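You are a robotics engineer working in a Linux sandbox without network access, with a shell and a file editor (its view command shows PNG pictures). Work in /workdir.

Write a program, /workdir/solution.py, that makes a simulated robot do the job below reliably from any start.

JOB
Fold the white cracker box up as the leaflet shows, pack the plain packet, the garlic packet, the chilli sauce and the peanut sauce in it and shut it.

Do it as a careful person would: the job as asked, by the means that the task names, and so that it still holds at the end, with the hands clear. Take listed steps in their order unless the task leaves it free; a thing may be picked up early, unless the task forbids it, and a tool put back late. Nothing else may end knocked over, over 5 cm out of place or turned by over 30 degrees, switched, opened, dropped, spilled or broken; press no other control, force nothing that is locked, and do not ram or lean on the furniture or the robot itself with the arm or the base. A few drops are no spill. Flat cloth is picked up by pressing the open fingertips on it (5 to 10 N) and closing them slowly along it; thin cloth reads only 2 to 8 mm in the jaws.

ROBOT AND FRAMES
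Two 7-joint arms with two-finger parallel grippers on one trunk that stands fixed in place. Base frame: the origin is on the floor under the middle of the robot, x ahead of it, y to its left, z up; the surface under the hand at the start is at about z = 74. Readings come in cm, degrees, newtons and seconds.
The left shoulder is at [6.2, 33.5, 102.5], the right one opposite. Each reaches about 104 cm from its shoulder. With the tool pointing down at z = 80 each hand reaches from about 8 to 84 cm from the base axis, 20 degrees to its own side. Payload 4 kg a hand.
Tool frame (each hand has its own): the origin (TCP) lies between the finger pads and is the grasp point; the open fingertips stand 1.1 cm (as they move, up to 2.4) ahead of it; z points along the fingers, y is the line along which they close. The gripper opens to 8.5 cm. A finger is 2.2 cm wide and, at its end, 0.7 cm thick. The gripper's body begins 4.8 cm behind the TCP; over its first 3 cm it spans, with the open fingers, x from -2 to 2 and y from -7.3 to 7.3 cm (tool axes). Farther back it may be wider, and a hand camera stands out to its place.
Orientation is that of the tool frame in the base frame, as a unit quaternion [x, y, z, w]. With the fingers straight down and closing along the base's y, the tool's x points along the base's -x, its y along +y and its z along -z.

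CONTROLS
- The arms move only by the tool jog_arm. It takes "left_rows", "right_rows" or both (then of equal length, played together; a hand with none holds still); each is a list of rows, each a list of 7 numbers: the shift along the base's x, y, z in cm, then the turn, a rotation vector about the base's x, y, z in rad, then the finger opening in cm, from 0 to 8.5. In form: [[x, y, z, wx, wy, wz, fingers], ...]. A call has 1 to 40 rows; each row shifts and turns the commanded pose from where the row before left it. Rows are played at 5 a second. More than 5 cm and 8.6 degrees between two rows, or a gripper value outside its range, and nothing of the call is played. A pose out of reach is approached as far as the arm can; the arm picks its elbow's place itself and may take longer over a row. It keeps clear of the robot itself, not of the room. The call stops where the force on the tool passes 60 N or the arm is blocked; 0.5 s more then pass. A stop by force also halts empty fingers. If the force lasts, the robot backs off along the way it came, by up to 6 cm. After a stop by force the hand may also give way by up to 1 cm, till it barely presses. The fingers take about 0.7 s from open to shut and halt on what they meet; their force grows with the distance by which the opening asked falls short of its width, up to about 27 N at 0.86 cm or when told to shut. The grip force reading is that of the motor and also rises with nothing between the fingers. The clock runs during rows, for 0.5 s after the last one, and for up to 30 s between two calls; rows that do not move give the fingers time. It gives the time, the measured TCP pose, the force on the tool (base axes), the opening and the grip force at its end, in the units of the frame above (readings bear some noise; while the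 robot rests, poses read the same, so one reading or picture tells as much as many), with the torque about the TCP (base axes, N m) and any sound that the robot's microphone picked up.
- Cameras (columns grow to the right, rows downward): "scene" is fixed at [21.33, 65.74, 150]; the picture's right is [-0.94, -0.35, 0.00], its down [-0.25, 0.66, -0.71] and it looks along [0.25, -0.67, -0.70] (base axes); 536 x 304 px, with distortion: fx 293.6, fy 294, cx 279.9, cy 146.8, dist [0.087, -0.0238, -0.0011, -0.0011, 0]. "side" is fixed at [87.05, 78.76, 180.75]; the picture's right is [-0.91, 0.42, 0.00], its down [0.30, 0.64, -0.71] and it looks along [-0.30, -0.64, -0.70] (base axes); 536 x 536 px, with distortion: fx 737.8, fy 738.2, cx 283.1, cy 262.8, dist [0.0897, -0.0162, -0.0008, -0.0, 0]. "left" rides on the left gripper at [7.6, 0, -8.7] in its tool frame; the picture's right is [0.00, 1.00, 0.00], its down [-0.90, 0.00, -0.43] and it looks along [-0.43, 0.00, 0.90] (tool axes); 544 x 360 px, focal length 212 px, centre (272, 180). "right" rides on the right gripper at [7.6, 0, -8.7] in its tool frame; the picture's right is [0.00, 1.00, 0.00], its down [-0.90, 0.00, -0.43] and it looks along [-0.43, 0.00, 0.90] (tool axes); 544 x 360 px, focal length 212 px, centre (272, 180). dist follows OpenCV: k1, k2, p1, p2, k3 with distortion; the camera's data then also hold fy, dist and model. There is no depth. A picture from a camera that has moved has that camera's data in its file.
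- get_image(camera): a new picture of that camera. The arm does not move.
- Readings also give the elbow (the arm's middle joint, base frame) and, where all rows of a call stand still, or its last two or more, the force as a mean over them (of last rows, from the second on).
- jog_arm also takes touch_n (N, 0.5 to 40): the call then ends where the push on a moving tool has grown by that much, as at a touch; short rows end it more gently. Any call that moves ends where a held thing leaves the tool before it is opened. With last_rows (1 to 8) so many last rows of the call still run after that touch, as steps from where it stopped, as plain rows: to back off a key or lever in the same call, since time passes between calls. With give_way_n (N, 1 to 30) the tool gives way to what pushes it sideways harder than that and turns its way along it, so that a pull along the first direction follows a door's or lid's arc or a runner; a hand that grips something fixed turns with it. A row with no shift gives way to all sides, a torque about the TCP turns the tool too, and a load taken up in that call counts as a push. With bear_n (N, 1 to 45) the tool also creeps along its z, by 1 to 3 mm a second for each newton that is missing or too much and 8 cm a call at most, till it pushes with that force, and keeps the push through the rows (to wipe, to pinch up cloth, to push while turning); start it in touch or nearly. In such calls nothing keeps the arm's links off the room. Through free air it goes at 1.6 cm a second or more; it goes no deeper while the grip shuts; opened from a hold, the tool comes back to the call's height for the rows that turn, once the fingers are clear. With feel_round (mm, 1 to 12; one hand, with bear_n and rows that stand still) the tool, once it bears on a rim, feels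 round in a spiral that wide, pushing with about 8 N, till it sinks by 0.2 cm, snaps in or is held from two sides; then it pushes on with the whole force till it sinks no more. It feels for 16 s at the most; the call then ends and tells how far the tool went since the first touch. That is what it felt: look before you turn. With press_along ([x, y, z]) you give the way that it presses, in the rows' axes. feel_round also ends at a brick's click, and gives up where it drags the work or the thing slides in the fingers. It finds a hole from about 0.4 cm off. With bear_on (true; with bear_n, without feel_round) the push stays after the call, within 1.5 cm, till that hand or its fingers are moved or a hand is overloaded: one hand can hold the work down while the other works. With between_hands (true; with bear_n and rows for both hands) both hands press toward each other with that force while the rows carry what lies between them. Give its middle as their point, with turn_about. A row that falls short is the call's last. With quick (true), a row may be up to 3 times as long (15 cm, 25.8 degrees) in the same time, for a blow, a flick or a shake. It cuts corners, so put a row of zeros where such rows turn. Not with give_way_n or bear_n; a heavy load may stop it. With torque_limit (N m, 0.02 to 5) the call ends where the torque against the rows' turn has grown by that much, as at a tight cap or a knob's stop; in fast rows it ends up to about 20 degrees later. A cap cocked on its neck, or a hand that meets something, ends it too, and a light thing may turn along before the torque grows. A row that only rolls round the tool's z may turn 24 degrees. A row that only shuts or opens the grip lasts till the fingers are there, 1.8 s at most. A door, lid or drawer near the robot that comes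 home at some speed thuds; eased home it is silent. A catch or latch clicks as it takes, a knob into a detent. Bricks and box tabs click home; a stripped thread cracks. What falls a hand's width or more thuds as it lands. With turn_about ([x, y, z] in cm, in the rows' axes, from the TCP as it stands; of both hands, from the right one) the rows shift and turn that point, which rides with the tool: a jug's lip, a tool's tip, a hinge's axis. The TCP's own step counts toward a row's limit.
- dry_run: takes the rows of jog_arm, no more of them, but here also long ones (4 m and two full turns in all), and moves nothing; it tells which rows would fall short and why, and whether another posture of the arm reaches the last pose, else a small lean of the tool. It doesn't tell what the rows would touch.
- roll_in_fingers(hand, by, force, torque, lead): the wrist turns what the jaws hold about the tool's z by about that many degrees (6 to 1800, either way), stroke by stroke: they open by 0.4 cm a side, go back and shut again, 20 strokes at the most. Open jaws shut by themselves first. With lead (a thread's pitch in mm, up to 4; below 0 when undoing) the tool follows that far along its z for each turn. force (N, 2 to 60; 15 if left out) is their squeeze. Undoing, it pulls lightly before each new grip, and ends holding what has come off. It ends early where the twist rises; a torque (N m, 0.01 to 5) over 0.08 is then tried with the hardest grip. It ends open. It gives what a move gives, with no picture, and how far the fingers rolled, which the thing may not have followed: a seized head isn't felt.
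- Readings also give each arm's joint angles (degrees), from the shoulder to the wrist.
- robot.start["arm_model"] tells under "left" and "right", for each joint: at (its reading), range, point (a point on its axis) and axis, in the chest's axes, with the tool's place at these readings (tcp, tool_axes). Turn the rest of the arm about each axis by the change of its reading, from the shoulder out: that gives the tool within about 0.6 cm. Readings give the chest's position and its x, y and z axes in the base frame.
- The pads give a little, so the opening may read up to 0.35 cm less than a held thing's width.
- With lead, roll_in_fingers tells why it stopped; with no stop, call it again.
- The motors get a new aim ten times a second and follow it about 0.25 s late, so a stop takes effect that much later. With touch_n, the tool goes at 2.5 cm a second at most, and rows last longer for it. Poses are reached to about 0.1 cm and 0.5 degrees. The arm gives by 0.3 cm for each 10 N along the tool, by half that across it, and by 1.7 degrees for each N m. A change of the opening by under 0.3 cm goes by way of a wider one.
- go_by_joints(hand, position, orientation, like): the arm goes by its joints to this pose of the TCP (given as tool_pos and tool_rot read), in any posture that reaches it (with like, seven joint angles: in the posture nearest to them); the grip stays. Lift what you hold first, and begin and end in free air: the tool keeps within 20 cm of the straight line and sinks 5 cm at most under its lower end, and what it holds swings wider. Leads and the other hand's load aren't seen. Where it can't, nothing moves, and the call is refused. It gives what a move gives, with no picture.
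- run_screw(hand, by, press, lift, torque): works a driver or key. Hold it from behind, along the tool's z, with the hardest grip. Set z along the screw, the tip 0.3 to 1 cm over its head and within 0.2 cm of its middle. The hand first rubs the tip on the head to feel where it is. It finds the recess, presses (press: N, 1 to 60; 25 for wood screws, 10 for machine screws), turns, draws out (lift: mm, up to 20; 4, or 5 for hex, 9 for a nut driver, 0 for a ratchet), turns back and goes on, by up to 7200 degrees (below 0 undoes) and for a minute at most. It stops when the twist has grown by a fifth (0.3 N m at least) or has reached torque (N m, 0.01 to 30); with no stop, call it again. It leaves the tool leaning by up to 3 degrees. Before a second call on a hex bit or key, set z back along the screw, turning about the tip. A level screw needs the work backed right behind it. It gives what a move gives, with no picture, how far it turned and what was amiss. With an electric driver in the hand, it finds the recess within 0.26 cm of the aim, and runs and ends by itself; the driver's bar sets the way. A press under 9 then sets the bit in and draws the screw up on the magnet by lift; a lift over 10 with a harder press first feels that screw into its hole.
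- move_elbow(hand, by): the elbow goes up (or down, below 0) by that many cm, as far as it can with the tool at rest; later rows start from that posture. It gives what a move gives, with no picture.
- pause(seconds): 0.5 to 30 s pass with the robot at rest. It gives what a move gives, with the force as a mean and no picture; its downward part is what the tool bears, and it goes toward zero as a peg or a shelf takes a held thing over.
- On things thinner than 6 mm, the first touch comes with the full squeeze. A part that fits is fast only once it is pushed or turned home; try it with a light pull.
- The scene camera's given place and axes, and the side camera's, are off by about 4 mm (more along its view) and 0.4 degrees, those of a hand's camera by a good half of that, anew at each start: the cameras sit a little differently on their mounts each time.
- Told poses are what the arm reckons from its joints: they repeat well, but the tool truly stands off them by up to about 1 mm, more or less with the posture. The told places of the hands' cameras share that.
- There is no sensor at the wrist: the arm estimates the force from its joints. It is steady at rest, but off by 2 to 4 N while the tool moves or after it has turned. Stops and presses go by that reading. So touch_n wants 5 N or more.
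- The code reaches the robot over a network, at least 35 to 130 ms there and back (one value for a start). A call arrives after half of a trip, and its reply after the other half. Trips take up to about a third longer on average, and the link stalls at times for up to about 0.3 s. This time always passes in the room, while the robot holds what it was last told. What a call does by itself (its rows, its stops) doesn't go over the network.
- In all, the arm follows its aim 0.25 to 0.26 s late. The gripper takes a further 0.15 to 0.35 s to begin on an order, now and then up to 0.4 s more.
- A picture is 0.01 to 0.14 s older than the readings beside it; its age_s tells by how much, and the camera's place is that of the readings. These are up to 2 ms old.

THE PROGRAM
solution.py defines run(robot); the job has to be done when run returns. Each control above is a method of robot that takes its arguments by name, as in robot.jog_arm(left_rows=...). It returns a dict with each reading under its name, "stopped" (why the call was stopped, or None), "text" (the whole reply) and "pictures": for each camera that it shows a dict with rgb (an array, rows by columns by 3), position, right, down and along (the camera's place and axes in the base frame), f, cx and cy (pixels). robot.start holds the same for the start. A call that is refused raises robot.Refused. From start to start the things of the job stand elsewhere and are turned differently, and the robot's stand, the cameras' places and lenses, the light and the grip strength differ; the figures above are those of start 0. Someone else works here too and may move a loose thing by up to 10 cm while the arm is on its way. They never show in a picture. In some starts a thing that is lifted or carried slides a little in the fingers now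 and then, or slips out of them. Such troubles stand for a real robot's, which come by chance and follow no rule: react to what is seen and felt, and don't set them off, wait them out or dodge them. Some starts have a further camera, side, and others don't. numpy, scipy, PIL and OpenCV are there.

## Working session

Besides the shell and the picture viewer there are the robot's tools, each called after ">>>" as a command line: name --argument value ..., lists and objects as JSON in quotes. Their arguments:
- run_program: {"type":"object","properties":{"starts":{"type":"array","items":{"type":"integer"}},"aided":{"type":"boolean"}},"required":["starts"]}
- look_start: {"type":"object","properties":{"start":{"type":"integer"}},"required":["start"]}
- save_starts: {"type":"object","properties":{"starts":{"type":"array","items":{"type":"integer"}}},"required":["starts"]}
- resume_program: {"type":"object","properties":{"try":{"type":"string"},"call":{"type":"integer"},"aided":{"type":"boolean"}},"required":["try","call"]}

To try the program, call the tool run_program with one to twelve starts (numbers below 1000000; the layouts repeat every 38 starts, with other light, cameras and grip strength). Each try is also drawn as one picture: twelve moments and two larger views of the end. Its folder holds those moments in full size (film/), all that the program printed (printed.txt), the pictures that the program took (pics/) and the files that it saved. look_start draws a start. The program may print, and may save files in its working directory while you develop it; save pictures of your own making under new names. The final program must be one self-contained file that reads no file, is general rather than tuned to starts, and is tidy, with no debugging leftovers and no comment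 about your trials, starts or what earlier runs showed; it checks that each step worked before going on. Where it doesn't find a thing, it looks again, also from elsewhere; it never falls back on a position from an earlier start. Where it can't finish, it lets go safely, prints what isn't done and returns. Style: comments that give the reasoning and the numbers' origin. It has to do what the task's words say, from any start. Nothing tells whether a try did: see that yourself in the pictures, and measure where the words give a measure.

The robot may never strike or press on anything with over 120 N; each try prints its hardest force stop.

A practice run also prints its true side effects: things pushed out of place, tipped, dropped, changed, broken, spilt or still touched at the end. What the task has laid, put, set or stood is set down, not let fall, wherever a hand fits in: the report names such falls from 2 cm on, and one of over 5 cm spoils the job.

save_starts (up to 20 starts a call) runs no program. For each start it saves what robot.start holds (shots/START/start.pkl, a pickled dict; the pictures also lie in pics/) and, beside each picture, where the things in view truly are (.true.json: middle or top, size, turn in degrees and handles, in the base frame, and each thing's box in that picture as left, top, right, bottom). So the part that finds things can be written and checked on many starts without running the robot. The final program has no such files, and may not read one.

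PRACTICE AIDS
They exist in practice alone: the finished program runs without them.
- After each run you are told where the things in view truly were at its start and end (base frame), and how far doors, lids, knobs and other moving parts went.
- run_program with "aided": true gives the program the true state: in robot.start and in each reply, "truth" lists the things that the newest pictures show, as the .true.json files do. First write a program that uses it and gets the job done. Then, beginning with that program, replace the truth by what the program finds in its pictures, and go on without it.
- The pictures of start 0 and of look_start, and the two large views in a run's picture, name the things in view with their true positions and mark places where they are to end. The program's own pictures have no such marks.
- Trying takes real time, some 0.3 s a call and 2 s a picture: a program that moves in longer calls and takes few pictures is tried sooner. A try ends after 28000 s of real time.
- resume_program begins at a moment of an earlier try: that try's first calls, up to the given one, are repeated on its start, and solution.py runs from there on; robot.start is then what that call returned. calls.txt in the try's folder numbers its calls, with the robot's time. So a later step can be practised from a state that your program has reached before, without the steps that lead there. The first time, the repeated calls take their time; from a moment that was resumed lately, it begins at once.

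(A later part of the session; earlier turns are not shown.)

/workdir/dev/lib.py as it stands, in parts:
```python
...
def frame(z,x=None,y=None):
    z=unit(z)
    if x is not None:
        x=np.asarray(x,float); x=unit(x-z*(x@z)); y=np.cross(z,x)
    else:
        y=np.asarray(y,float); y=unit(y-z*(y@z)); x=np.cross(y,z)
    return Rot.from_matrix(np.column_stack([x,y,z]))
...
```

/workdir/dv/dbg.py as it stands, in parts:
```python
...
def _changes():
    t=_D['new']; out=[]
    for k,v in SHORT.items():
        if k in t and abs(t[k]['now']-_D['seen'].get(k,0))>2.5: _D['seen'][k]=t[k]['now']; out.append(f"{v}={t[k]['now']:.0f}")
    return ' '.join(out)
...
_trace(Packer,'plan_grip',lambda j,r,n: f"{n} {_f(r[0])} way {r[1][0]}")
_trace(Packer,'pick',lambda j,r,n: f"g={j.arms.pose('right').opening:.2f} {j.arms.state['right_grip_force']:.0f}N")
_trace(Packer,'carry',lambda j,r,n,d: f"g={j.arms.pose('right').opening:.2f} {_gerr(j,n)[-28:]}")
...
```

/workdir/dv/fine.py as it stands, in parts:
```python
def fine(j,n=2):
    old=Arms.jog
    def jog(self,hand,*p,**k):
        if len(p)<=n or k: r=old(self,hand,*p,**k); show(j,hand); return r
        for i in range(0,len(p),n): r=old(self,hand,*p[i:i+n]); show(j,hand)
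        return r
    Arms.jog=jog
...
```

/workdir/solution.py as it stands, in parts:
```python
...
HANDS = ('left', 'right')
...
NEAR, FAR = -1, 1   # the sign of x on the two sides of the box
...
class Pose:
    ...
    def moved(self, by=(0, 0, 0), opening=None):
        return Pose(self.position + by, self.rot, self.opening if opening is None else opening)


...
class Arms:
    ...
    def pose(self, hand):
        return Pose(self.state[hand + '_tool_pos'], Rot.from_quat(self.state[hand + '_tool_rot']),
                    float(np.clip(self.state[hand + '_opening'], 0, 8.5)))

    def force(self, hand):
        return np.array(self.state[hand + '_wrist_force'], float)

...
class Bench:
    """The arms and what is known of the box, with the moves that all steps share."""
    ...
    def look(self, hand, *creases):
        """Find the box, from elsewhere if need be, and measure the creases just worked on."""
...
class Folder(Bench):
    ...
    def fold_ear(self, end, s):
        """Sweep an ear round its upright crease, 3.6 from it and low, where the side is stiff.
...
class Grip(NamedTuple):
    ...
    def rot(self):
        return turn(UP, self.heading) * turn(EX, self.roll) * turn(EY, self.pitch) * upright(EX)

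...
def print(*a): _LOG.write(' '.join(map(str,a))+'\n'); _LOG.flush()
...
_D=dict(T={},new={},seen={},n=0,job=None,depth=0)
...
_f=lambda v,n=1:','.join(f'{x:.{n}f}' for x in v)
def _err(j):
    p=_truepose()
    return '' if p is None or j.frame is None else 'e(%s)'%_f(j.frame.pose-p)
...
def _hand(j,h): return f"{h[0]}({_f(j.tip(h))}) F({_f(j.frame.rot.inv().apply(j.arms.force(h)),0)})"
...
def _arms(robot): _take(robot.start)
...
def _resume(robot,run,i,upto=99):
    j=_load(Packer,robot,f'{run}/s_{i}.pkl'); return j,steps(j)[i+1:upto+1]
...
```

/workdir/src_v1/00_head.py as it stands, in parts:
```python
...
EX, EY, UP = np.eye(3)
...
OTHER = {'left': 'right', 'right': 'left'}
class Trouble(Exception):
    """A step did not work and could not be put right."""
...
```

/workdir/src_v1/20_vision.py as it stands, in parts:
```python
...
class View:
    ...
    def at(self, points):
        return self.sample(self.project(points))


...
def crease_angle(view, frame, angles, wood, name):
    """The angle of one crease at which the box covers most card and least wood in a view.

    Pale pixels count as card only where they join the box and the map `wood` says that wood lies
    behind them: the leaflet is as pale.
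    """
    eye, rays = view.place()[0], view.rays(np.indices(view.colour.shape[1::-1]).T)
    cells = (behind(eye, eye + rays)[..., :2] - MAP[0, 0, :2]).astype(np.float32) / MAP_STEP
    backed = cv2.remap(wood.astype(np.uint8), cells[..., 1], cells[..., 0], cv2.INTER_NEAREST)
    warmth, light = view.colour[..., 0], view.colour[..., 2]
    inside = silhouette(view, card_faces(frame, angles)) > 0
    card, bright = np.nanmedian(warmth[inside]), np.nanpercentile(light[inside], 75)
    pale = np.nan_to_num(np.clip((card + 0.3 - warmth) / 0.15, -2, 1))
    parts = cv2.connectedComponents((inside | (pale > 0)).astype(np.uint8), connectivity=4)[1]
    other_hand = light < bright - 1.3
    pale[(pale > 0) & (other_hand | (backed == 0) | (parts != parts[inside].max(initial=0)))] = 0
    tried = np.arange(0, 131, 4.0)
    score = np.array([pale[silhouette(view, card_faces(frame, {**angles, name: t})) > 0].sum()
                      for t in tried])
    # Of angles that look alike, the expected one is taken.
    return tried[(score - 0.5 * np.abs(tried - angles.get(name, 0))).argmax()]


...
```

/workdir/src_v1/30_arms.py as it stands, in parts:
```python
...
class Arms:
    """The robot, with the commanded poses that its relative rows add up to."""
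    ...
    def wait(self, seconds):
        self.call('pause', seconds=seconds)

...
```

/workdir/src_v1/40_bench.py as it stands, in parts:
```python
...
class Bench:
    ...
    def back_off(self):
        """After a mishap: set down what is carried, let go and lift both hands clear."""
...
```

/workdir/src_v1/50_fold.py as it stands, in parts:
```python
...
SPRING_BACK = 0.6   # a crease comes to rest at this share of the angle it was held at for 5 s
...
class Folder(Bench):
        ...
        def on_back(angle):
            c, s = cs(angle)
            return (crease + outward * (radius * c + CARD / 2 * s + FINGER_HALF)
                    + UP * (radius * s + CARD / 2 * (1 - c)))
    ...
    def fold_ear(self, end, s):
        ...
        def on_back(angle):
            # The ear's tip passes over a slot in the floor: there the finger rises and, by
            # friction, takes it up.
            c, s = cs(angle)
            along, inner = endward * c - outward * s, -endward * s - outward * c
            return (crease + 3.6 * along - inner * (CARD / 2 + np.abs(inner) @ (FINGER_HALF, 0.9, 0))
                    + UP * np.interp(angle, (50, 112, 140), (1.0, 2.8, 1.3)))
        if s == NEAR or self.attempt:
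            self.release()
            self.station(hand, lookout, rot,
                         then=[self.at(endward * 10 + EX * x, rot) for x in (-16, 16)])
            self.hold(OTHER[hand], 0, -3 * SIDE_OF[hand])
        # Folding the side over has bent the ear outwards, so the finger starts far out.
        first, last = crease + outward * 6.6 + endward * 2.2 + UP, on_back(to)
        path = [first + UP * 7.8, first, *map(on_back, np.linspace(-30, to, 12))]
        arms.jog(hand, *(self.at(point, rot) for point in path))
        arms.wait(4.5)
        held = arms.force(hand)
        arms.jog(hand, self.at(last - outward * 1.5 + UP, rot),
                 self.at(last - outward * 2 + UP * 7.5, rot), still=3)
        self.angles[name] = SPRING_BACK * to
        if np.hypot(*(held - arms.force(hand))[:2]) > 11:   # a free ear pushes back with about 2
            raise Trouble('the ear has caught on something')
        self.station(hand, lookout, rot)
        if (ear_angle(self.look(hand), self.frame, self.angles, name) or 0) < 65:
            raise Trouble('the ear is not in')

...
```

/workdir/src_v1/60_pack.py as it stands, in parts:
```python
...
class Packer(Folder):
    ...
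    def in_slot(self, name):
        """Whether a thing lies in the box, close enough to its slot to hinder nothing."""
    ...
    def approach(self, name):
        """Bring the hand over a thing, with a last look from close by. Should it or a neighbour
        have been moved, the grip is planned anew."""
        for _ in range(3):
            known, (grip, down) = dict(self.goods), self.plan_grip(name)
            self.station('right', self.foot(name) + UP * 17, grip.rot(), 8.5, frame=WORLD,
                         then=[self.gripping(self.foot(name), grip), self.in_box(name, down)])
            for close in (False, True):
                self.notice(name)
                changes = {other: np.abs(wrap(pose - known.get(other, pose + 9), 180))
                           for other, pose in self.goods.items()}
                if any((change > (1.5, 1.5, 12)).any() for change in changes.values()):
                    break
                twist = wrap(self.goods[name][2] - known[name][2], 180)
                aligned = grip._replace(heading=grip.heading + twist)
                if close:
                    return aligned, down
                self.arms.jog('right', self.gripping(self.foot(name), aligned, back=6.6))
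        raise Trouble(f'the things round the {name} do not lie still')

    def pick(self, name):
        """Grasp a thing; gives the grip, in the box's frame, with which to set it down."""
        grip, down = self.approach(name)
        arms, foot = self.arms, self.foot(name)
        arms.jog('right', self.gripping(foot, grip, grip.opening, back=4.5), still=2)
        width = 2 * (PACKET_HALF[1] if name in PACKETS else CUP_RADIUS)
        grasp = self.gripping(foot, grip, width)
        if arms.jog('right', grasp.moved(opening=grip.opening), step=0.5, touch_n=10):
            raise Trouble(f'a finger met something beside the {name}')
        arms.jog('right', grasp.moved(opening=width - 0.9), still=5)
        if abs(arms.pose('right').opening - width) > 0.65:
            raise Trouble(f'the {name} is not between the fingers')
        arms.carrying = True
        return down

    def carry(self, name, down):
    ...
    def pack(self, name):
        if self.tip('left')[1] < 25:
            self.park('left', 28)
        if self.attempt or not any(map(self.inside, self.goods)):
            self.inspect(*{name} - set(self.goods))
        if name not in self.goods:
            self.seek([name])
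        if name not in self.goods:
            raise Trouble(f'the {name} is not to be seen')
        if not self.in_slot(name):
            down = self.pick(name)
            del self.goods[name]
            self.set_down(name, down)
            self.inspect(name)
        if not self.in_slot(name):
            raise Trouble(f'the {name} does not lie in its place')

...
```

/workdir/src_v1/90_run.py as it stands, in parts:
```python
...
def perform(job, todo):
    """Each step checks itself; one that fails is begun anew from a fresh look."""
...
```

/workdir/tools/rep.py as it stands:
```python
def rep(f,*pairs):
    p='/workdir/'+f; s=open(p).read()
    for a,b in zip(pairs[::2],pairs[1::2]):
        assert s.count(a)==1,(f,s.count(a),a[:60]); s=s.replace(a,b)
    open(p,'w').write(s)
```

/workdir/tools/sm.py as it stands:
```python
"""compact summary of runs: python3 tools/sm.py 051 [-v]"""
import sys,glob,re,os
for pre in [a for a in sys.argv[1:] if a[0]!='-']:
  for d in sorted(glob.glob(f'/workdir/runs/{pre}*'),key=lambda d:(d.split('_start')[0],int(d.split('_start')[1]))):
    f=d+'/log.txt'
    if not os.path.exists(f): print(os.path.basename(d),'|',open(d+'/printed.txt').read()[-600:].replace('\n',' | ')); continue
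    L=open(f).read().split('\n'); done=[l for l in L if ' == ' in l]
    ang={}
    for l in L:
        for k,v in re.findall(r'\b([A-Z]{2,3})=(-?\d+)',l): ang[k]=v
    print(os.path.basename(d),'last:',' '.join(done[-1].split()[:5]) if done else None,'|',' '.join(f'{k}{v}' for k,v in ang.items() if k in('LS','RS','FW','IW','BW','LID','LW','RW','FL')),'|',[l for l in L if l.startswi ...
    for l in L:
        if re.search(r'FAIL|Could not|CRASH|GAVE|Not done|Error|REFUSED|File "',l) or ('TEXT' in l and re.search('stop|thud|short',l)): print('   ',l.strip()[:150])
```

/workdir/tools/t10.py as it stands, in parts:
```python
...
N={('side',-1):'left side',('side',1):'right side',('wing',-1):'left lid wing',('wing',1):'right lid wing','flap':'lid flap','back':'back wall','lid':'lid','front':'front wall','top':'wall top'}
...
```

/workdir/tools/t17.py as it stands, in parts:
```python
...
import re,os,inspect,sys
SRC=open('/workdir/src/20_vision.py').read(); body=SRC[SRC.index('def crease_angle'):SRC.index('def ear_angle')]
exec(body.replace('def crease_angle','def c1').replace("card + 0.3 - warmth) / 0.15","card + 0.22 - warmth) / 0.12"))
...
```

```bash
cd /workdir; python3 - <<'E'
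import sys; sys.path.insert(0,'tools')
from rep import rep
rep('src/20_vision.py',"""    card, bright = np.nanmedian(warmth[inside]), np.nanpercentile(light[inside], 75)
""","""    # Print and shade make much of the card warmer, and worn patches of the table come close to that.
    card, bright = np.nanpercentile(warmth[inside], 20), np.nanpercentile(light[inside], 75)
""")
E
for s in 578 659; do echo == $s; sed -n '/== 3 /,/== 5 /p' runs/077_start$s/log.txt; done; echo; sed -n '/== 3 /,/== 5 /p' runs/077_start380/log.txt; for s in 420 699; do echo == $s; sed -n '/== 14 /,/== 19 /p' runs/077_start$s/log.txt; done
```

```text
== 578
77 == 3 fold_side t=149 e(-0.0,-0.2,-0.0) 
84 look r e(0.0,-0.3,-0.0) 98/156  
88 pin r(-0.0,-3.0,0.8) F(-1,-1,38) 
89 look l e(0.0,-0.2,-0.3) 129/175  
  TEXT 90 stopped in row 17 (right hand): the force on the tool passed its limit at 60 N (the readings are from after th 2,0,1 -2,-2,-2
90 FAIL 4 e(-0.6,0.2,1.8) LBE=68
Could not fold the near back ear in: a move of the left hand ended early: stopped in row 17 (right hand): the force on the tool passed its limit at 60 N (the readings are from after the stop); the commanded pose is now the measured one.
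98 look r e(0.0,-0.3,-0.2) 97/161  LBE=51
102 pin r(0.0,-3.0,0.8) F(-2,-1,39) 
103 look l e(0.0,-0.2,0.2) 142/194  
110 look l e(0.0,-0.2,-0.1) 151/198  LS=86 LBE=89
  ear~ 89.0
110 == 4 fold_ear t=204 e(0.0,-0.2,-0.1) 
116 look l e(-0.0,-0.2,-0.0) 144/189  RS=86 RBE=90
  ear~ 90.5
116 == 5 fold_ear t=219 e(-0.0,-0.2,-0.0) 
== 659
76 == 3 fold_side t=152 e(0.1,-0.1,0.2) 
82 look r e(0.2,-0.1,-0.1) 113/158  
87 pin r(-0.0,-2.9,0.8) F(-7,0,47) 
88 look l e(0.1,-0.1,-0.0) 118/173  
  TEXT 89 stopped in row 17 (right hand): the force on the tool passed its limit at 60 N (the readings are from after th -1,-1,0 -6,1,4
89 FAIL 4 e(-0.4,0.2,1.1) LBE=64
Could not fold the near back ear in: a move of the left hand ended early: stopped in row 17 (right hand): the force on the tool passed its limit at 60 N (the readings are from after the stop); the commanded pose is now the measured one.
97 look r e(0.1,-0.1,-0.3) 109/156  LBE=47
101 pin r(0.0,-3.0,0.8) F(-7,-0,45) 
102 look l e(0.1,-0.1,-0.2) 127/198  
108 look l e(0.1,-0.1,-0.2) 131/199  LS=86 LBE=89
  ear~ 89.0
108 == 4 fold_ear t=204 e(0.1,-0.1,-0.2) 
114 look l e(0.1,-0.1,-0.1) 139/189  RS=85 RBE=89
  ear~ 90.5
114 == 5 fold_ear t=219 e(0.1,-0.1,-0.1) 

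78 == 3 fold_side t=153 e(0.2,-0.0,0.0) 
84 look r e(0.1,0.0,-0.0) 115/158  
87 pin r(-0.0,-3.0,0.8) F(2,0,42) 
88 look l e(0.1,0.0,0.0) 129/186  
95 look l e(0.1,0.0,-0.0) 142/198  LS=86 LBE=88
  ear~ 90.5
95 == 4 fold_ear t=183 e(0.1,0.0,-0.0) 
101 look l e(0.1,-0.0,0.0) 138/191  RS=86 RBE=89
  ear~ 90.5
101 == 5 fold_ear t=198 e(0.1,-0.0,0.0) 
== 420
276 == 14 raise_lid t=587 e(-0.0,0.3,0.3) 
281 look r e(-0.1,-0.2,0.1) 117/134  LW=97
281 plan_grip plain packet 86.8,10.0,0.0,1.6,7.0 way 0 
284 notice pl err(-0.2,0.1,0) true in box(-1.9,-32.8,1.7,86) 
286 notice pl err(-0.2,0.1,0) true in box(-1.9,-32.8,1.7,86) 
289 pick g=4.92 22N 
290 carry g=4.92 pl? 
293 set_down e(-0.1,-0.2,0.1) 
297 look r e(-0.2,-0.1,-0.0) 107/149  
297 FAIL 15 e(-0.2,-0.1,-0.0) 
Could not pack the plain packet: the plain packet does not lie in its place.
299 look r e(-0.2,-0.1,0.0) 100/131  
299 == 15 pack t=641 e(-0.2,-0.1,0.0) 
299 plan_grip garlic packet 86.0,10.0,0.0,1.6,7.0 way 0 
302 notice ga err(-0.2,0.0,-0) true in box(6.6,-30.9,1.7,85) 
304 notice ga err(-0.2,-0.0,-1) true in box(6.6,-30.9,1.7,85) 
307 pick g=4.92 22N 
308 carry g=4.92 ga? 
311 set_down e(-0.2,-0.1,0.0) 
315 look r e(-0.2,-0.1,-0.2) 103/147  
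315 == 16 pack t=676 e(-0.2,-0.1,-0.2) 
315 plan_grip chilli sauce 330.0,-10.0,0.0,0.0,7.0 way 0 
317 notice ch err(-0.1,0.1) true in box(29.1,-28.0,1.7) 
319 notice ch err(-0.1,0.1) true in box(29.1,-28.0,1.7) 
322 FAIL 17 e(-0.2,-0.1,-0.5) 
Could not pack the chilli sauce: the chilli sauce is not between the fingers.
325 look r e(-0.2,-0.1,-0.2) 111/148  
325 plan_grip chilli sauce 330.0,-10.0,0.0,0.0,7.0 way 0 
327 notice ch err(-0.1,0.0) true in box(33.8,-19.6,1.7) 
327 plan_grip chilli sauce 0.0,-20.0,0.0,0.0,7.0 way 0 
329 notice ch err(-0.1,0.1) true in box(33.8,-19.6,1.7) 
331 notice ch err(-0.1,0.1) true in box(33.8,-19.6,1.7) 
334 pick g=4.71 22N 
335 carry g=4.71 ch? 
338 set_down e(-0.2,-0.1,-0.2) 
342 look r e(-0.2,-0.1,-0.1) 101/147  
342 == 17 pack t=725 e(-0.2,-0.1,-0.1) 
342 plan_grip peanut sauce 150.0,0.0,0.0,0.0,7.0 way 180 
345 notice pe err(-0.2,-0.0) true in box(8.2,-13.6,1.7) 
347 notice pe err(-0.2,0.0) true in box(8.2,-13.6,1.7) 
350 pick g=4.71 22N 
351 carry g=4.71 pe? 
354 set_down e(-0.2,-0.1,-0.1) 
357 look r e(-0.1,-0.2,0.1) 105/133  
359 look r e(-0.3,-0.2,-0.4) 86/106  
359 == 18 pack t=759 e(-0.3,-0.2,-0.4) 
359 == 19 check_goods t=759 e(-0.3,-0.2,-0.4) 
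== 699
263 == 14 raise_lid t=529 e(0.2,0.3,0.1) 
268 look r e(0.2,0.0,0.2) 122/131  
268 plan_grip plain packet 45.7,0.0,0.0,0.0,7.0 way 0 
271 notice pl err(0.2,0.1,0) true in box(-3.9,-25.2,1.7,57) 
273 notice pl err(0.2,-0.0,0) true in box(-3.9,-25.2,1.7,57) 
276 pick g=4.75 23N 
277 carry g=4.75 pl? 
280 set_down e(0.2,0.0,0.2) 
284 look r e(-0.0,0.0,0.2) 103/128  
284 == 15 pack t=579 e(-0.0,0.0,0.2) 
284 plan_grip garlic packet -3.1,0.0,-8.0,0.0,7.0 way 0 
286 notice ga err(0.1,0.1,-1) true in box(10.7,-32.3,1.7,8) 
288 notice ga err(-0.0,0.1,0) true in box(10.7,-32.3,1.7,8) 
  TEXT 290 stopped in row 9 (right hand): the force on the tool changed by as much as was asked; the commanded pose now l 0,0,-1 0,0,3
290 FAIL 16 e(-0.0,0.0,-0.2) 
Could not pack the garlic packet: a finger met something beside the garlic packet.
294 look r e(-0.0,0.1,0.2) 94/130  
294 plan_grip garlic packet -3.0,0.0,-8.0,0.0,7.0 way 0 
296 notice ga err(0.1,0.1,0) true in box(16.9,-36.7,1.7,16) 
296 plan_grip garlic packet 5.3,0.0,-16.0,0.0,7.0 way 0 
298 notice ga err(0.0,0.1,1) true in box(16.9,-36.7,1.7,16) 
300 notice ga err(-0.0,0.1,1) true in box(16.9,-36.7,1.7,16) 
303 pick g=5.21 36N 
304 carry g=5.21 ga? 
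  TEXT 305 stopped in row 13 (right hand): the force on the tool changed by as much as was asked; the commanded pose now  1,1,-2 -0,-2,0
307 set_down e(-0.0,0.1,0.2) 
310 look r e(-0.0,0.0,0.1) 90/130  
310 == 16 pack t=623 e(-0.0,0.0,0.1) 
310 plan_grip chilli sauce 345.0,0.0,0.0,0.0,7.0 way 0 
312 notice ch err(0.0,0.2) true in box(29.4,-25.6,1.7) 
314 notice ch err(0.1,0.2) true in box(29.4,-25.6,1.7) 
317 pick g=4.71 38N 
318 carry g=4.71 ch? 
321 set_down e(-0.0,0.0,0.2) 
324 look r e(-0.0,0.0,0.1) 92/129  
324 == 17 pack t=651 e(-0.0,0.0,0.1) 
324 plan_grip peanut sauce 345.0,0.0,0.0,0.0,7.0 way 0 
326 notice pe err(0.1,0.1) true in box(20.0,-25.3,1.7) 
328 notice pe err(0.1,0.1) true in box(20.0,-25.3,1.7) 
331 pick g=4.67 38N 
332 carry g=4.67 pe? 
335 set_down e(-0.0,0.0,0.1) 
338 look r e(-0.1,0.1,0.1) 83/129  
338 == 18 pack t=675 e(-0.1,0.1,0.1) 
338 == 19 check_goods t=675 e(-0.1,0.1,0.1) 
```

```bash
cd /workdir; for s in 738 779; do echo == $s; sed -n '/== 14 /,/== 19 /p' runs/077_start$s/log.txt | cut -c1-150; done; python3 tools/sm.py 077 | grep -i "moved\|someone\|slip\|slid" | head -30; ls runs/077_start738 | head -20
```

```text
== 738
271 == 14 raise_lid t=550 e(-0.1,0.2,0.4) 
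276 look r e(-0.3,-0.2,0.2) 112/135  LW=98
276 plan_grip plain packet -18.4,-10.0,-8.0,0.0,7.0 way 0 
279 notice pl err(0.2,0.2,-1) true in box(-2.9,-32.5,1.7,-28) 
281 notice pl err(0.1,0.1,-1) true in box(-2.9,-32.5,1.7,-28) 
284 pick g=5.12 32N 
285 carry g=5.12 pl? 
  TEXT 286 stopped in row 13 (right hand): the force on the tool changed by as much as was asked; the commanded pose now  -1,-1,-2 -2,2,1
288 set_down e(-0.2,-0.2,0.0) 
291 look r e(0.0,0.1,0.1) 110/147  
291 == 15 pack t=605 e(0.0,0.1,0.1) 
291 plan_grip garlic packet 43.0,10.0,-8.0,1.6,7.0 way 0 
294 notice ga err(-0.1,0.3,-0) true in box(10.3,-34.9,1.7,39) 
296 notice ga err(-0.1,0.3,-0) true in box(10.3,-34.9,1.7,39) 
299 pick g=5.12 31N 
300 carry g=5.12 ga? 
  TEXT 301 stopped in row 13 (right hand): the force on the tool changed by as much as was asked; the commanded pose now  0,0,-1 -1,0,3
303 set_down e(0.0,0.1,0.1) 
306 look r e(0.0,0.1,0.1) 111/146  
306 == 16 pack t=636 e(0.0,0.1,0.1) 
306 plan_grip chilli sauce 0.0,0.0,0.0,0.0,7.0 way 0 
308 notice ch err(0.1,0.1) true in box(5.7,-20.7,1.7) 
310 notice ch err(0.1,0.1) true in box(5.7,-20.7,1.7) 
313 pick g=4.67 36N 
314 carry g=4.67 ch? 
317 set_down e(0.0,0.1,-0.1) 
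320 look r e(0.0,0.1,0.2) 96/127  
320 == 17 pack t=660 e(0.0,0.1,0.2) 
320 plan_grip peanut sauce 0.0,-10.0,0.0,0.0,7.0 way 0 
322 notice pe err(0.1,0.2) true in box(22.5,-21.9,1.7) 
324 notice pe err(0.0,0.2) true in box(22.5,-21.9,1.7) 
327 pick g=4.72 36N 
328 carry g=4.72 pe? BW=25
331 set_down e(0.0,0.1,0.2) 
334 look r e(0.0,0.1,0.2) 94/126  
334 == 18 pack t=684 e(0.0,0.1,0.2) 
334 plan_grip plain packet 9.7,0.0,0.0,1.6,7.0 way 0 
336 notice pl err(-0.2,0.2,-1) true in box(-3.1,4.2,2.0,3) 
338 notice pl err(-0.3,0.1,-1) true in box(-3.1,4.2,2.0,3) 
  TEXT 340 stopped in row 9 (right hand): the force on the tool changed by as much as was asked; the commanded pose now l 1,1,-2 0,1,2
340 FAIL 19 e(0.0,0.1,0.2) 
Could not check the goods: a finger met something beside the plain packet.
341 == 19 check_goods t=693 e(0.0,0.1,0.2) 
== 779
268 == 14 raise_lid t=548 e(0.0,0.0,-0.1) 
273 look r e(-0.2,0.0,-0.3) 120/132  
273 plan_grip plain packet 8.8,0.0,0.0,0.0,7.0 way 0 
276 notice pl err(-0.1,0.2,-1) true in box(-1.7,-27.2,1.7,11) 
278 notice pl err(-0.1,0.2,-1) true in box(-1.7,-27.2,1.7,11) 
281 FAIL 15 e(-0.2,0.0,-0.4) 
Could not pack the plain packet: the plain packet is not between the fingers.
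284 look r e(-0.1,0.1,-0.2) 125/143  
284 plan_grip plain packet 11.2,0.0,0.0,0.0,7.0 way 0 
286 notice pl err(-0.0,0.1,-0) true in box(3.8,-20.5,1.7,13) 
286 plan_grip plain packet 14.0,0.0,0.0,0.0,7.0 way 0 
288 notice pl err(-0.0,0.1,-0) true in box(3.8,-20.5,1.7,13) 
290 notice pl err(-0.1,0.2,-1) true in box(3.8,-20.5,1.7,13) 
293 pick g=4.91 26N 
294 carry g=4.91 pl? 
297 set_down e(-0.1,0.1,-0.2) 
300 look r e(-0.1,0.1,-0.1) 98/128  
300 == 15 pack t=611 e(-0.1,0.1,-0.1) 
300 plan_grip garlic packet 60.4,0.0,-8.0,0.0,7.0 way 0 
303 notice ga err(-0.2,0.1,-0) true in box(28.7,-25.7,1.7,59) 
305 notice ga err(-0.3,0.1,0) true in box(28.7,-25.7,1.7,59) 
308 pick g=5.12 30N 
309 carry g=5.12 ga? 
  TEXT 310 stopped in row 13 (right hand): the force on the tool changed by as much as was asked; the commanded pose now  -0,3,-0 -1,-0,2
312 set_down e(-0.1,0.1,-0.1) 
316 look r e(-0.1,0.1,-0.2) 123/145  
316 == 16 pack t=643 e(-0.1,0.1,-0.2) 
316 plan_grip chilli sauce 0.0,0.0,-8.0,0.0,7.0 way 0 
318 notice ch err(-0.1,0.1) true in box(9.8,-33.0,1.7) 
320 notice ch err(-0.1,0.2) true in box(9.8,-33.0,1.7) 
323 pick g=4.68 20N 
324 carry g=4.68 ch? 
  TEXT 325 stopped in row 13 (right hand): the force on the tool changed by as much as was asked; the commanded pose now  -0,4,-2 1,1,0
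327 set_down e(-0.1,0.1,-0.0) 
330 look r e(-0.1,0.1,-0.2) 120/145  
330 == 17 pack t=672 e(-0.1,0.1,-0.2) 
330 plan_grip peanut sauce 0.0,-10.0,0.0,0.0,7.0 way 0 
332 notice pe err(-0.1,0.1) true in box(27.3,-14.1,1.7) 
337 notice pe err(-0.1,0.1) true in box(27.3,-14.1,1.7) 
340 pick g=4.72 21N 
341 carry g=4.72 pe? 
344 set_down e(-0.1,0.1,-0.2) 
347 look r e(-0.1,0.1,-0.2) 102/129  
347 == 18 pack t=700 e(-0.1,0.1,-0.2) 
347 == 19 check_goods t=700 e(-0.1,0.1,-0.2) 
calls.txt
film
film.png
log.txt
pics
printed.txt
s_0.pkl
s_1.pkl
s_10.pkl
s_11.pkl
s_12.pkl
s_13.pkl
s_14.pkl
s_15.pkl
s_16.pkl
s_17.pkl
s_18.pkl
s_19.pkl
s_2.pkl
s_20.pkl
```

```bash
cd /workdir; cat dv/fine.py; cat dv/e1.py; cat dv/zz.py; cat dv/all.py; sed -n 86,92p runs/077_start578/calls.txt | cut -c1-200
```

```text
def fine(j,n=2):
    old=Arms.jog
    def jog(self,hand,*p,**k):
        if len(p)<=n or k: r=old(self,hand,*p,**k); show(j,hand); return r
        for i in range(0,len(p),n): r=old(self,hand,*p[i:i+n]); show(j,hand)
        return r
    Arms.jog=jog
def show(j,hand): print('  ',_hand(j,hand),f"g{j.arms.pose(hand).opening:.1f}",'oF',_f(j.frame.rot.inv().apply(j.arms.force(HANDS[hand=='left'])),0),_err(j),'tilt',_D['new'].get('white cracker box',{}).get('tilt'),_changes())
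def run(robot):
    _arms(robot); j,st=_resume(robot,'067_start32',8,9); _D['n']=149
    oj=Arms.jog; first=[1]
    def fake(self,hand,*p,**k): self.aim[hand]=p[-1]
    ot,orl=Folder.tip_front,Folder.roll_front
    def tip(self): pass
    def roll(self):
        if first: first.pop(); Arms.jog=fake; orl(self); j.arms.aim['right']=j.finger(-5,.6,0,3.3); Arms.jog=oj
        else: orl(self)
    Folder.tip_front=tip; Folder.roll_front=roll
    fine(j,99); oj=Arms.jog
    perform(j,st)
_run=run
def run(robot):
    import traceback
    try: _arms(robot); _run(robot)
    except Trouble as e: print('GAVE UP',str(e)[:100])
    except Exception: print('CRASH',traceback.format_exc()[-900:])
_run0=run
def run(robot):
    _run0(robot); j=_D['job']; j.arms.wait(20); print('wait',_D['new'].get('lid',{}).get('now'))
86 163.1 s jog_arm
87 164.8 s jog_arm
88 166.0 s jog_arm
89 166.1 s get_image
90 170.3 s jog_arm
91 172.1 s jog_arm
92 173.1 s jog_arm
```

```bash
cd /workdir; cat > dv/e1.py <<'E'
def run(robot):
    _arms(robot); j,st=_resume(robot,'077_start578',3,4); _D['n']=89
    j.holding='right'
    for h in HANDS: j.arms.aim[h]=j.arms.pose(h).moved(opening=0)
    j.look('left')
    o=Bench.station; Bench.station=lambda *a,**k:None; Bench.hold=lambda *a,**k:None; Bench.release=lambda *a,**k:None
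    def show2(j,hand):
        T=_D['new']; print('  ',_hand(j,hand),'oF',_f(j.frame.rot.inv().apply(j.arms.force('right')),0),_err(j),*(T[k]['now'] for k in('left side','left back ear','back wall')))
    globals()['show']=show2
    fine(j,1)
    j.fold_ear('back',NEAR)
E
./build fine.py e1.py; python3 -c "import ast;ast.parse(open('/workdir/solution.py').read())"
```

```text
(no output)
```

>>> resume_program --try "077_start578" --call 89 --aided true

```text
start 578: the program ran to its end; ended at 188 s after 18 calls; force stops 0; side effects: order box is still touched; picture: runs/078_start578/film.png
truly, at the start (base frame, cm): white cracker box middle [48.7, 4.9, 74.1], turned 19.0 degrees; plain packet middle [38.8, -25.1, 75.7], turned 59.0 degrees; white cracker box inside top [48.6, 5.1, 74.3], turned 19.0 degrees; garlic packet middle [50.2, -33.0, 75.7], turned -99.0 degrees; chilli sauce middle [70.3, -39.2, 75.7], turned -45.0 degrees; peanut sauce middle [61.5, -32.4, 75.7], turned -170.0 degrees; white cracker box right side middle [60.1, 8.8, 74.1], turned to 0.0 degrees (shut 90.0, open 0.0); white cracker box back wall middle [45.3, 14.9, 74.1], turned to -0.0 degrees (shut 90.0, open 0.0); white cracker box right back ear middle [56.7, 18.8, 74.1], turned to 0.0 degrees (shut 90.0, open 0.0); white cracker box front wall middle [52.1, -5.1, 74.1], turned to -0.0 degrees (shut 90.0, open 0.0); white cracker box right front ear middle [63.5, -1.4, 74.1], turned to -0.0 degrees (shut 90.0, open 0.0); white cracker box wall top middle [52.9, -7.7, 74.1], turned to -0.0 degrees (shut 90.0, open 0.0); leaflet middle [81.9, 4.8, 87.3], turned -99.0 degrees; white cracker box inner wall middle [53.8, -10.2, 74.1], turned to 0.0 degrees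 (shut 90.0, open 0.0); white cracker box left side middle [37.2, 1.0, 74.1], turned to 0.0 degrees (shut 90.0, open 0.0); white cracker box left back ear middle [33.9, 11.0, 74.1], turned to 0.0 degrees (shut 90.0, open 0.0)
truly, at the end (base frame, cm): white cracker box middle [43.8, 0.8, 74.1], turned 5.0 degrees; plain packet middle [38.8, -25.1, 75.7], turned 59.0 degrees; white cracker box inside top [43.7, 1.0, 74.3], turned 5.0 degrees; garlic packet middle [50.2, -33.0, 75.7], turned -99.0 degrees; chilli sauce middle [70.3, -39.2, 75.7], turned -45.0 degrees; peanut sauce middle [61.5, -32.4, 75.7], turned -170.0 degrees; white cracker box front wall middle [44.7, -9.7, 74.2], turned to 0.1 degrees (shut 90.0, open 0.0); white cracker box left back ear middle [36.0, 7.9, 76.7], turned to 90.5 degrees (shut 90.0, open 0.0); white cracker box wall top middle [44.9, -12.5, 74.2], turned to -0.0 degrees (shut 90.0, open 0.0); white cracker box right side middle [53.2, 1.6, 76.6], turned to 92.8 degrees (shut 90.0, open 0.0); white cracker box left side middle [34.0, -0.1, 76.6], turned to 86.3 degrees (shut 90.0, open 0.0); white cracker box inner wall middle [45.2, -15.1, 74.2], turned to -0.0 degrees (shut 90.0, open 0.0); white cracker box right front ear middle [56.1, -8.1, 76.6], turned to -42.6 degrees (shut 90.0, open 0.0); white cracker box left front ear middle [32.9, -10.2, 76.4], turned to -42.9 degrees (shut 90.0, open 0.0); white cracker box back wall middle [42.8, 11.3, 74.1], turned to 0.1 degrees (shut 90.0, open 0.0); white cracker box right back ear middle [54.2, 11.6, 76.6], turned to -42.6 degrees (shut 90.0, open 0.0)
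truly, parts that move: white cracker box right side turns from 90 (shut) to 0 (open) degrees: 0 at the start, 0 to 161.4 on the way, 92.8 at the end; white cracker box back wall turns from 90 (shut) to 0 (open) degrees: -0 at the start, -0.2 to 0.2 on the way, 0.1 at the end; white cracker box right back ear turns from 90 (shut) to 0 (open) degrees: 0 at the start, -78.9 to 0.1 on the way, -42.6 at the end; white cracker box front wall turns from 90 (shut) to 0 (open) degrees: -0 at the start, -0 to 0.1 on the way, 0.1 at the end; white cracker box right front ear turns from 90 (shut) to 0 (open) degrees: -0 at the start, -78.9 to 0.1 on the way, -42.6 at the end; white cracker box wall top turns from 90 (shut) to 0 (open) degrees: -0 at the start, -0 to -0 on the way, -0 at the end; white cracker box inner wall turns from 90 (shut) to 0 (open) degrees: 0 at the start, 0 to 0 on the way, -0 at the end; white cracker box left side turns from 90 (shut) to 0 (open) degrees: 0 at the start, 0 to 161.2 on the way, 86.3 at the end
```

```bash
cd /workdir; cat runs/$(ls runs | tail -1)/log.txt
```

```text
90 look l e(0.0,-0.1,-0.3) 129/177  LS=90 RS=93 LFE=-43 RFE=-43 LBE=-43 RBE=-43
   l(-16.3,10.1,8.8) F(1,1,0) oF -1,-1,38 e(0.0,-0.1,-0.3) 89.8 -42.9 0.0
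   l(-16.3,10.0,1.1) F(2,-0,1) oF -0,-1,37 e(0.0,-0.1,-0.3) 89.8 -42.9 0.1
   l(-12.8,10.2,1.0) F(1,-0,-0) oF -0,-2,38 e(0.0,-0.1,-0.3) 89.8 -32.4 0.1
   l(-11.9,11.0,1.1) F(1,-1,0) oF 0,-1,38 e(0.0,-0.1,-0.3) 89.8 -15.6 0.1
   l(-10.7,11.5,1.1) F(-0,-0,0) oF -1,-2,39 e(0.0,-0.1,-0.3) 90.2 2.5 0.1
   l(-9.8,11.7,1.1) F(-0,0,-0) oF -0,-1,38 e(0.0,-0.1,-0.3) 90.2 19.1 0.1
   l(-8.7,11.7,1.0) F(0,1,0) oF -0,-1,38 e(0.0,-0.1,-0.3) 91.9 34.1 0.1
   l(-7.8,11.3,1.2) F(-4,4,1) oF -1,-2,38 e(0.0,-0.1,-0.3) 92.6 52.3 0.0
   l(-6.7,10.3,1.6) F(1,2,2) oF -1,-1,38 e(-0.1,-0.1,-0.0) 92.1 75.2 0.0
   l(-6.2,9.0,2.2) F(-0,2,1) oF -1,-1,38 e(-0.1,-0.1,-0.0) 91.5 96.9 0.0
   l(-5.9,8.2,2.6) F(2,2,-0) oF -2,-1,38 e(-0.1,-0.1,-0.0) 90.5 111.7 0.0
   l(-5.9,7.2,2.3) F(2,2,1) oF -2,-1,37 e(-0.1,-0.1,-0.0) 89.7 125.5 0.0
   l(-6.1,6.1,1.4) F(2,0,1) oF -1,-1,37 e(-0.1,-0.1,-0.0) 89.4 139.4 0.0
   l(-6.8,5.1,1.3) F(2,1,1) oF -2,-2,38 e(-0.1,-0.1,-0.0) 88.5 155.3 0.0
   l(-4.9,5.2,8.9) F(2,1,0) oF -2,-1,38 e(-0.1,-0.1,-0.3) 86.3 90.5 0.1
107 look l e(-0.1,-0.1,-0.3) 112/144  LS=86 LBE=90
  ear~ 90.5
```

```bash
cd /workdir; python3 - <<'E'
import sys; sys.path.insert(0,'tools')
from rep import rep
rep('src/50_fold.py',"""        path = [first + UP * 7.8, first, *map(on_back, np.linspace(-30, to, 12))]
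        arms.jog(hand, *(self.at(point, rot) for point in path))
        arms.wait(4.5)
        held = arms.force(hand)
        arms.jog(hand, self.at(last - outward * 1.5 + UP, rot),
                 self.at(last - outward * 2 + UP * 7.5, rot), still=3)
        self.angles[name] = SPRING_BACK * to
        if np.hypot(*(held - arms.force(hand))[:2]) > 11:   # a free ear pushes back with about 2
            raise Trouble('the ear has caught on something')
""","""        arms.jog(hand, self.at(first + UP * 7.8, rot), self.at(first, rot))
        # A free ear pushes back with 2 to 5 N.
        if arms.jog(hand, *(self.at(on_back(angle), rot) for angle in np.linspace(-30, to, 12)),
                    touch_n=16):
            self.angles[name] = 45.0
            raise Trouble('the ear has caught on something')
        arms.wait(4.5)
        arms.jog(hand, self.at(last - outward * 1.5 + UP, rot),
                 self.at(last - outward * 2 + UP * 7.5, rot))
        self.angles[name] = SPRING_BACK * to
""")
rep('src/60_pack.py','''    def pick(self, name):
        """Grasp a thing; gives the grip, in the box's frame, with which to set it down."""
        grip, down = self.approach(name)
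        arms, foot''','''    def pick(self, name, grip):
        arms, foot''',
"""        arms.carrying = True
        return down
""","""        arms.carrying = True
""",
"""        if not self.in_slot(name):
            down = self.pick(name)
            del""","""        if self.in_slot(name):
            return
        grip, down = self.approach(name)
        if not self.in_slot(name):      # seen from close by, it may lie well after all
            self.pick(name, grip)
            del""",
'''have been moved, the grip is planned anew."""''','''have been moved, the grip is planned anew. Gives the grips to take it and to set it down."""''')
E
sed -i "s/_trace(Packer,'pick',lambda j,r,n:/_trace(Packer,'pick',lambda j,r,n,g:/" dv/dbg.py
cat > dv/e1.py <<'E'
def run(robot):
    _arms(robot); j,st=_resume(robot,'077_start578',3,7); _D['n']=89
    j.holding='right'
    for h in HANDS: j.arms.aim[h]=j.arms.pose(h).moved(opening=0)
    j.look('left')
    o=Bench.station,Bench.hold,Bench.release; Bench.station=lambda *a,**k:None; Bench.hold=lambda *a,**k:None; Bench.release=lambda *a,**k:None
    def show2(j,hand):
        T=_D['new']; print('  ',_hand(j,hand),'oF',_f(j.frame.rot.inv().apply(j.arms.force(OTHER[hand])),0),_err(j),_changes())
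    globals()['show']=show2
    oj=Arms.jog
    fine(j,99)
    try: j.fold_ear('back',NEAR); st=st[1:]
    except Trouble as e: print(e); Bench.station,Bench.hold,Bench.release=o; j.back_off()
    Bench.station,Bench.hold,Bench.release=o; Arms.jog=oj
    perform(j,st)
E
./build fine.py e1.py
```

```text
(no output)
```

>>> resume_program --try "077_start578" --call 89 --aided true

```text
start 578: the program ran to its end; ended at 269 s after 38 calls; force stops 0; side effects: order box is still touched; picture: runs/079_start578/film.png
truly, at the start (base frame, cm): white cracker box middle [48.7, 4.9, 74.1], turned 19.0 degrees; plain packet middle [38.8, -25.1, 75.7], turned 59.0 degrees; white cracker box inside top [48.6, 5.1, 74.3], turned 19.0 degrees; garlic packet middle [50.2, -33.0, 75.7], turned -99.0 degrees; chilli sauce middle [70.3, -39.2, 75.7], turned -45.0 degrees; peanut sauce middle [61.5, -32.4, 75.7], turned -170.0 degrees; white cracker box right side middle [60.1, 8.8, 74.1], turned to 0.0 degrees (shut 90.0, open 0.0); white cracker box back wall middle [45.3, 14.9, 74.1], turned to -0.0 degrees (shut 90.0, open 0.0); white cracker box right back ear middle [56.7, 18.8, 74.1], turned to 0.0 degrees (shut 90.0, open 0.0); white cracker box front wall middle [52.1, -5.1, 74.1], turned to -0.0 degrees (shut 90.0, open 0.0); white cracker box right front ear middle [63.5, -1.4, 74.1], turned to -0.0 degrees (shut 90.0, open 0.0); white cracker box wall top middle [52.9, -7.7, 74.1], turned to -0.0 degrees (shut 90.0, open 0.0); leaflet middle [81.9, 4.8, 87.3], turned -99.0 degrees; white cracker box inner wall middle [53.8, -10.2, 74.1], turned to 0.0 degrees (shut 90.0, open 0.0); white cracker box left side middle [37.2, 1.0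, 74.1], turned to 0.0 degrees (shut 90.0, open 0.0); white cracker box left back ear middle [33.9, 11.0, 74.1], turned to 0.0 degrees (shut 90.0, open 0.0)
truly, at the end (base frame, cm): white cracker box middle [43.6, 0.6, 74.1], turned 5.0 degrees; plain packet middle [38.8, -25.1, 75.7], turned 59.0 degrees; white cracker box inside top [43.6, 0.7, 74.3], turned 5.0 degrees; garlic packet middle [50.2, -33.0, 75.7], turned -99.0 degrees; chilli sauce middle [70.3, -39.2, 75.7], turned -45.0 degrees; peanut sauce middle [61.5, -32.4, 75.7], turned -170.0 degrees; white cracker box back wall middle [42.7, 11.1, 74.1], turned to 0.3 degrees (shut 90.0, open 0.0); white cracker box left back ear middle [35.9, 7.8, 76.7], turned to 89.9 degrees (shut 90.0, open 0.0); white cracker box right back ear middle [50.0, 9.0, 76.7], turned to 88.6 degrees (shut 90.0, open 0.0); white cracker box left side middle [33.9, -0.3, 76.6], turned to 87.2 degrees (shut 90.0, open 0.0); white cracker box right side middle [53.3, 1.4, 76.6], turned to 87.0 degrees (shut 90.0, open 0.0); white cracker box right front ear middle [51.1, -6.9, 76.7], turned to 85.4 degrees (shut 90.0, open 0.0); white cracker box left front ear middle [37.4, -8.1, 76.7], turned to 83.3 degrees (shut 90.0, open 0.0); white cracker box front wall middle [44.5, -10.0, 74.1], turned to -0.0 degrees (shut 90.0, open 0.0); white cracker box lid middle [41.8, 21.1, 74.2], turned to -0.2 degrees (shut 90.0, open 0.0); white cracker box wall top middle [44.7, -12.7, 74.2], turned to 0.0 degrees (shut 90.0, open 0.0)
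truly, parts that move: white cracker box right side turns from 90 (shut) to 0 (open) degrees: 0 at the start, 0 to 92.8 on the way, 87 at the end; white cracker box back wall turns from 90 (shut) to 0 (open) degrees: -0 at the start, -0 to 0.3 on the way, 0.3 at the end; white cracker box right back ear turns from 90 (shut) to 0 (open) degrees: 0 at the start, -42.6 to 152.4 on the way, 88.6 at the end; white cracker box front wall turns from 90 (shut) to 0 (open) degrees: -0 at the start, -0 to 0.1 on the way, -0 at the end; white cracker box right front ear turns from 90 (shut) to 0 (open) degrees: -0 at the start, -42.6 to 147.5 on the way, 85.4 at the end; white cracker box wall top turns from 90 (shut) to 0 (open) degrees: -0 at the start, -0 to -0 on the way, 0 at the end; white cracker box inner wall turns from 90 (shut) to 0 (open) degrees: 0 at the start, 0 to 0 on the way, 0 at the end; white cracker box left side turns from 90 (shut) to 0 (open) degrees: 0 at the start, 0 to 92.1 on the way, 87.2 at the end
```

```bash
cd /workdir; cat runs/$(ls runs | tail -1)/log.txt
```

```text
90 look l e(0.0,-0.2,-0.3) 131/175  LS=90 RS=93 LFE=-43 RFE=-43 LBE=-43 RBE=-43
   l(-16.3,10.0,1.0) F(1,1,1) oF -1,-1,37 e(0.0,-0.2,-0.3) 
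   l(-6.8,5.1,1.4) F(1,1,-0) oF -1,-2,38 e(-0.1,-0.2,-0.0) LBE=155
   l(-4.7,5.2,8.8) F(-0,-1,-1) oF -1,-2,37 e(-0.1,-0.2,-0.0) LS=86 LBE=90
95 look l e(-0.0,-0.1,-0.0) 116/144  
  ear~ 90.5
102 look l e(-0.1,-0.1,-0.0) 127/189  RS=84 RBE=89
  ear~ 90.5
102 == 5 fold_ear t=204 e(-0.1,-0.1,-0.0) 
109 look l e(-0.0,-0.1,-0.1) 129/154  
112 pin l(0.0,3.0,0.8) F(-0,1,43) 
113 look r e(-0.1,-0.1,-0.2) 112/150  
120 look r e(-0.0,-0.2,-0.2) 107/138  LFE=83
  ear~ 81.5
120 == 6 fold_ear t=250 e(-0.0,-0.2,-0.2) 
127 look r e(-0.0,-0.1,-0.2) 85/147  RS=87 RFE=85
  ear~ 86.0
127 == 7 fold_ear t=268 e(-0.0,-0.1,-0.2) 
The box is folded, packed and shut.
```

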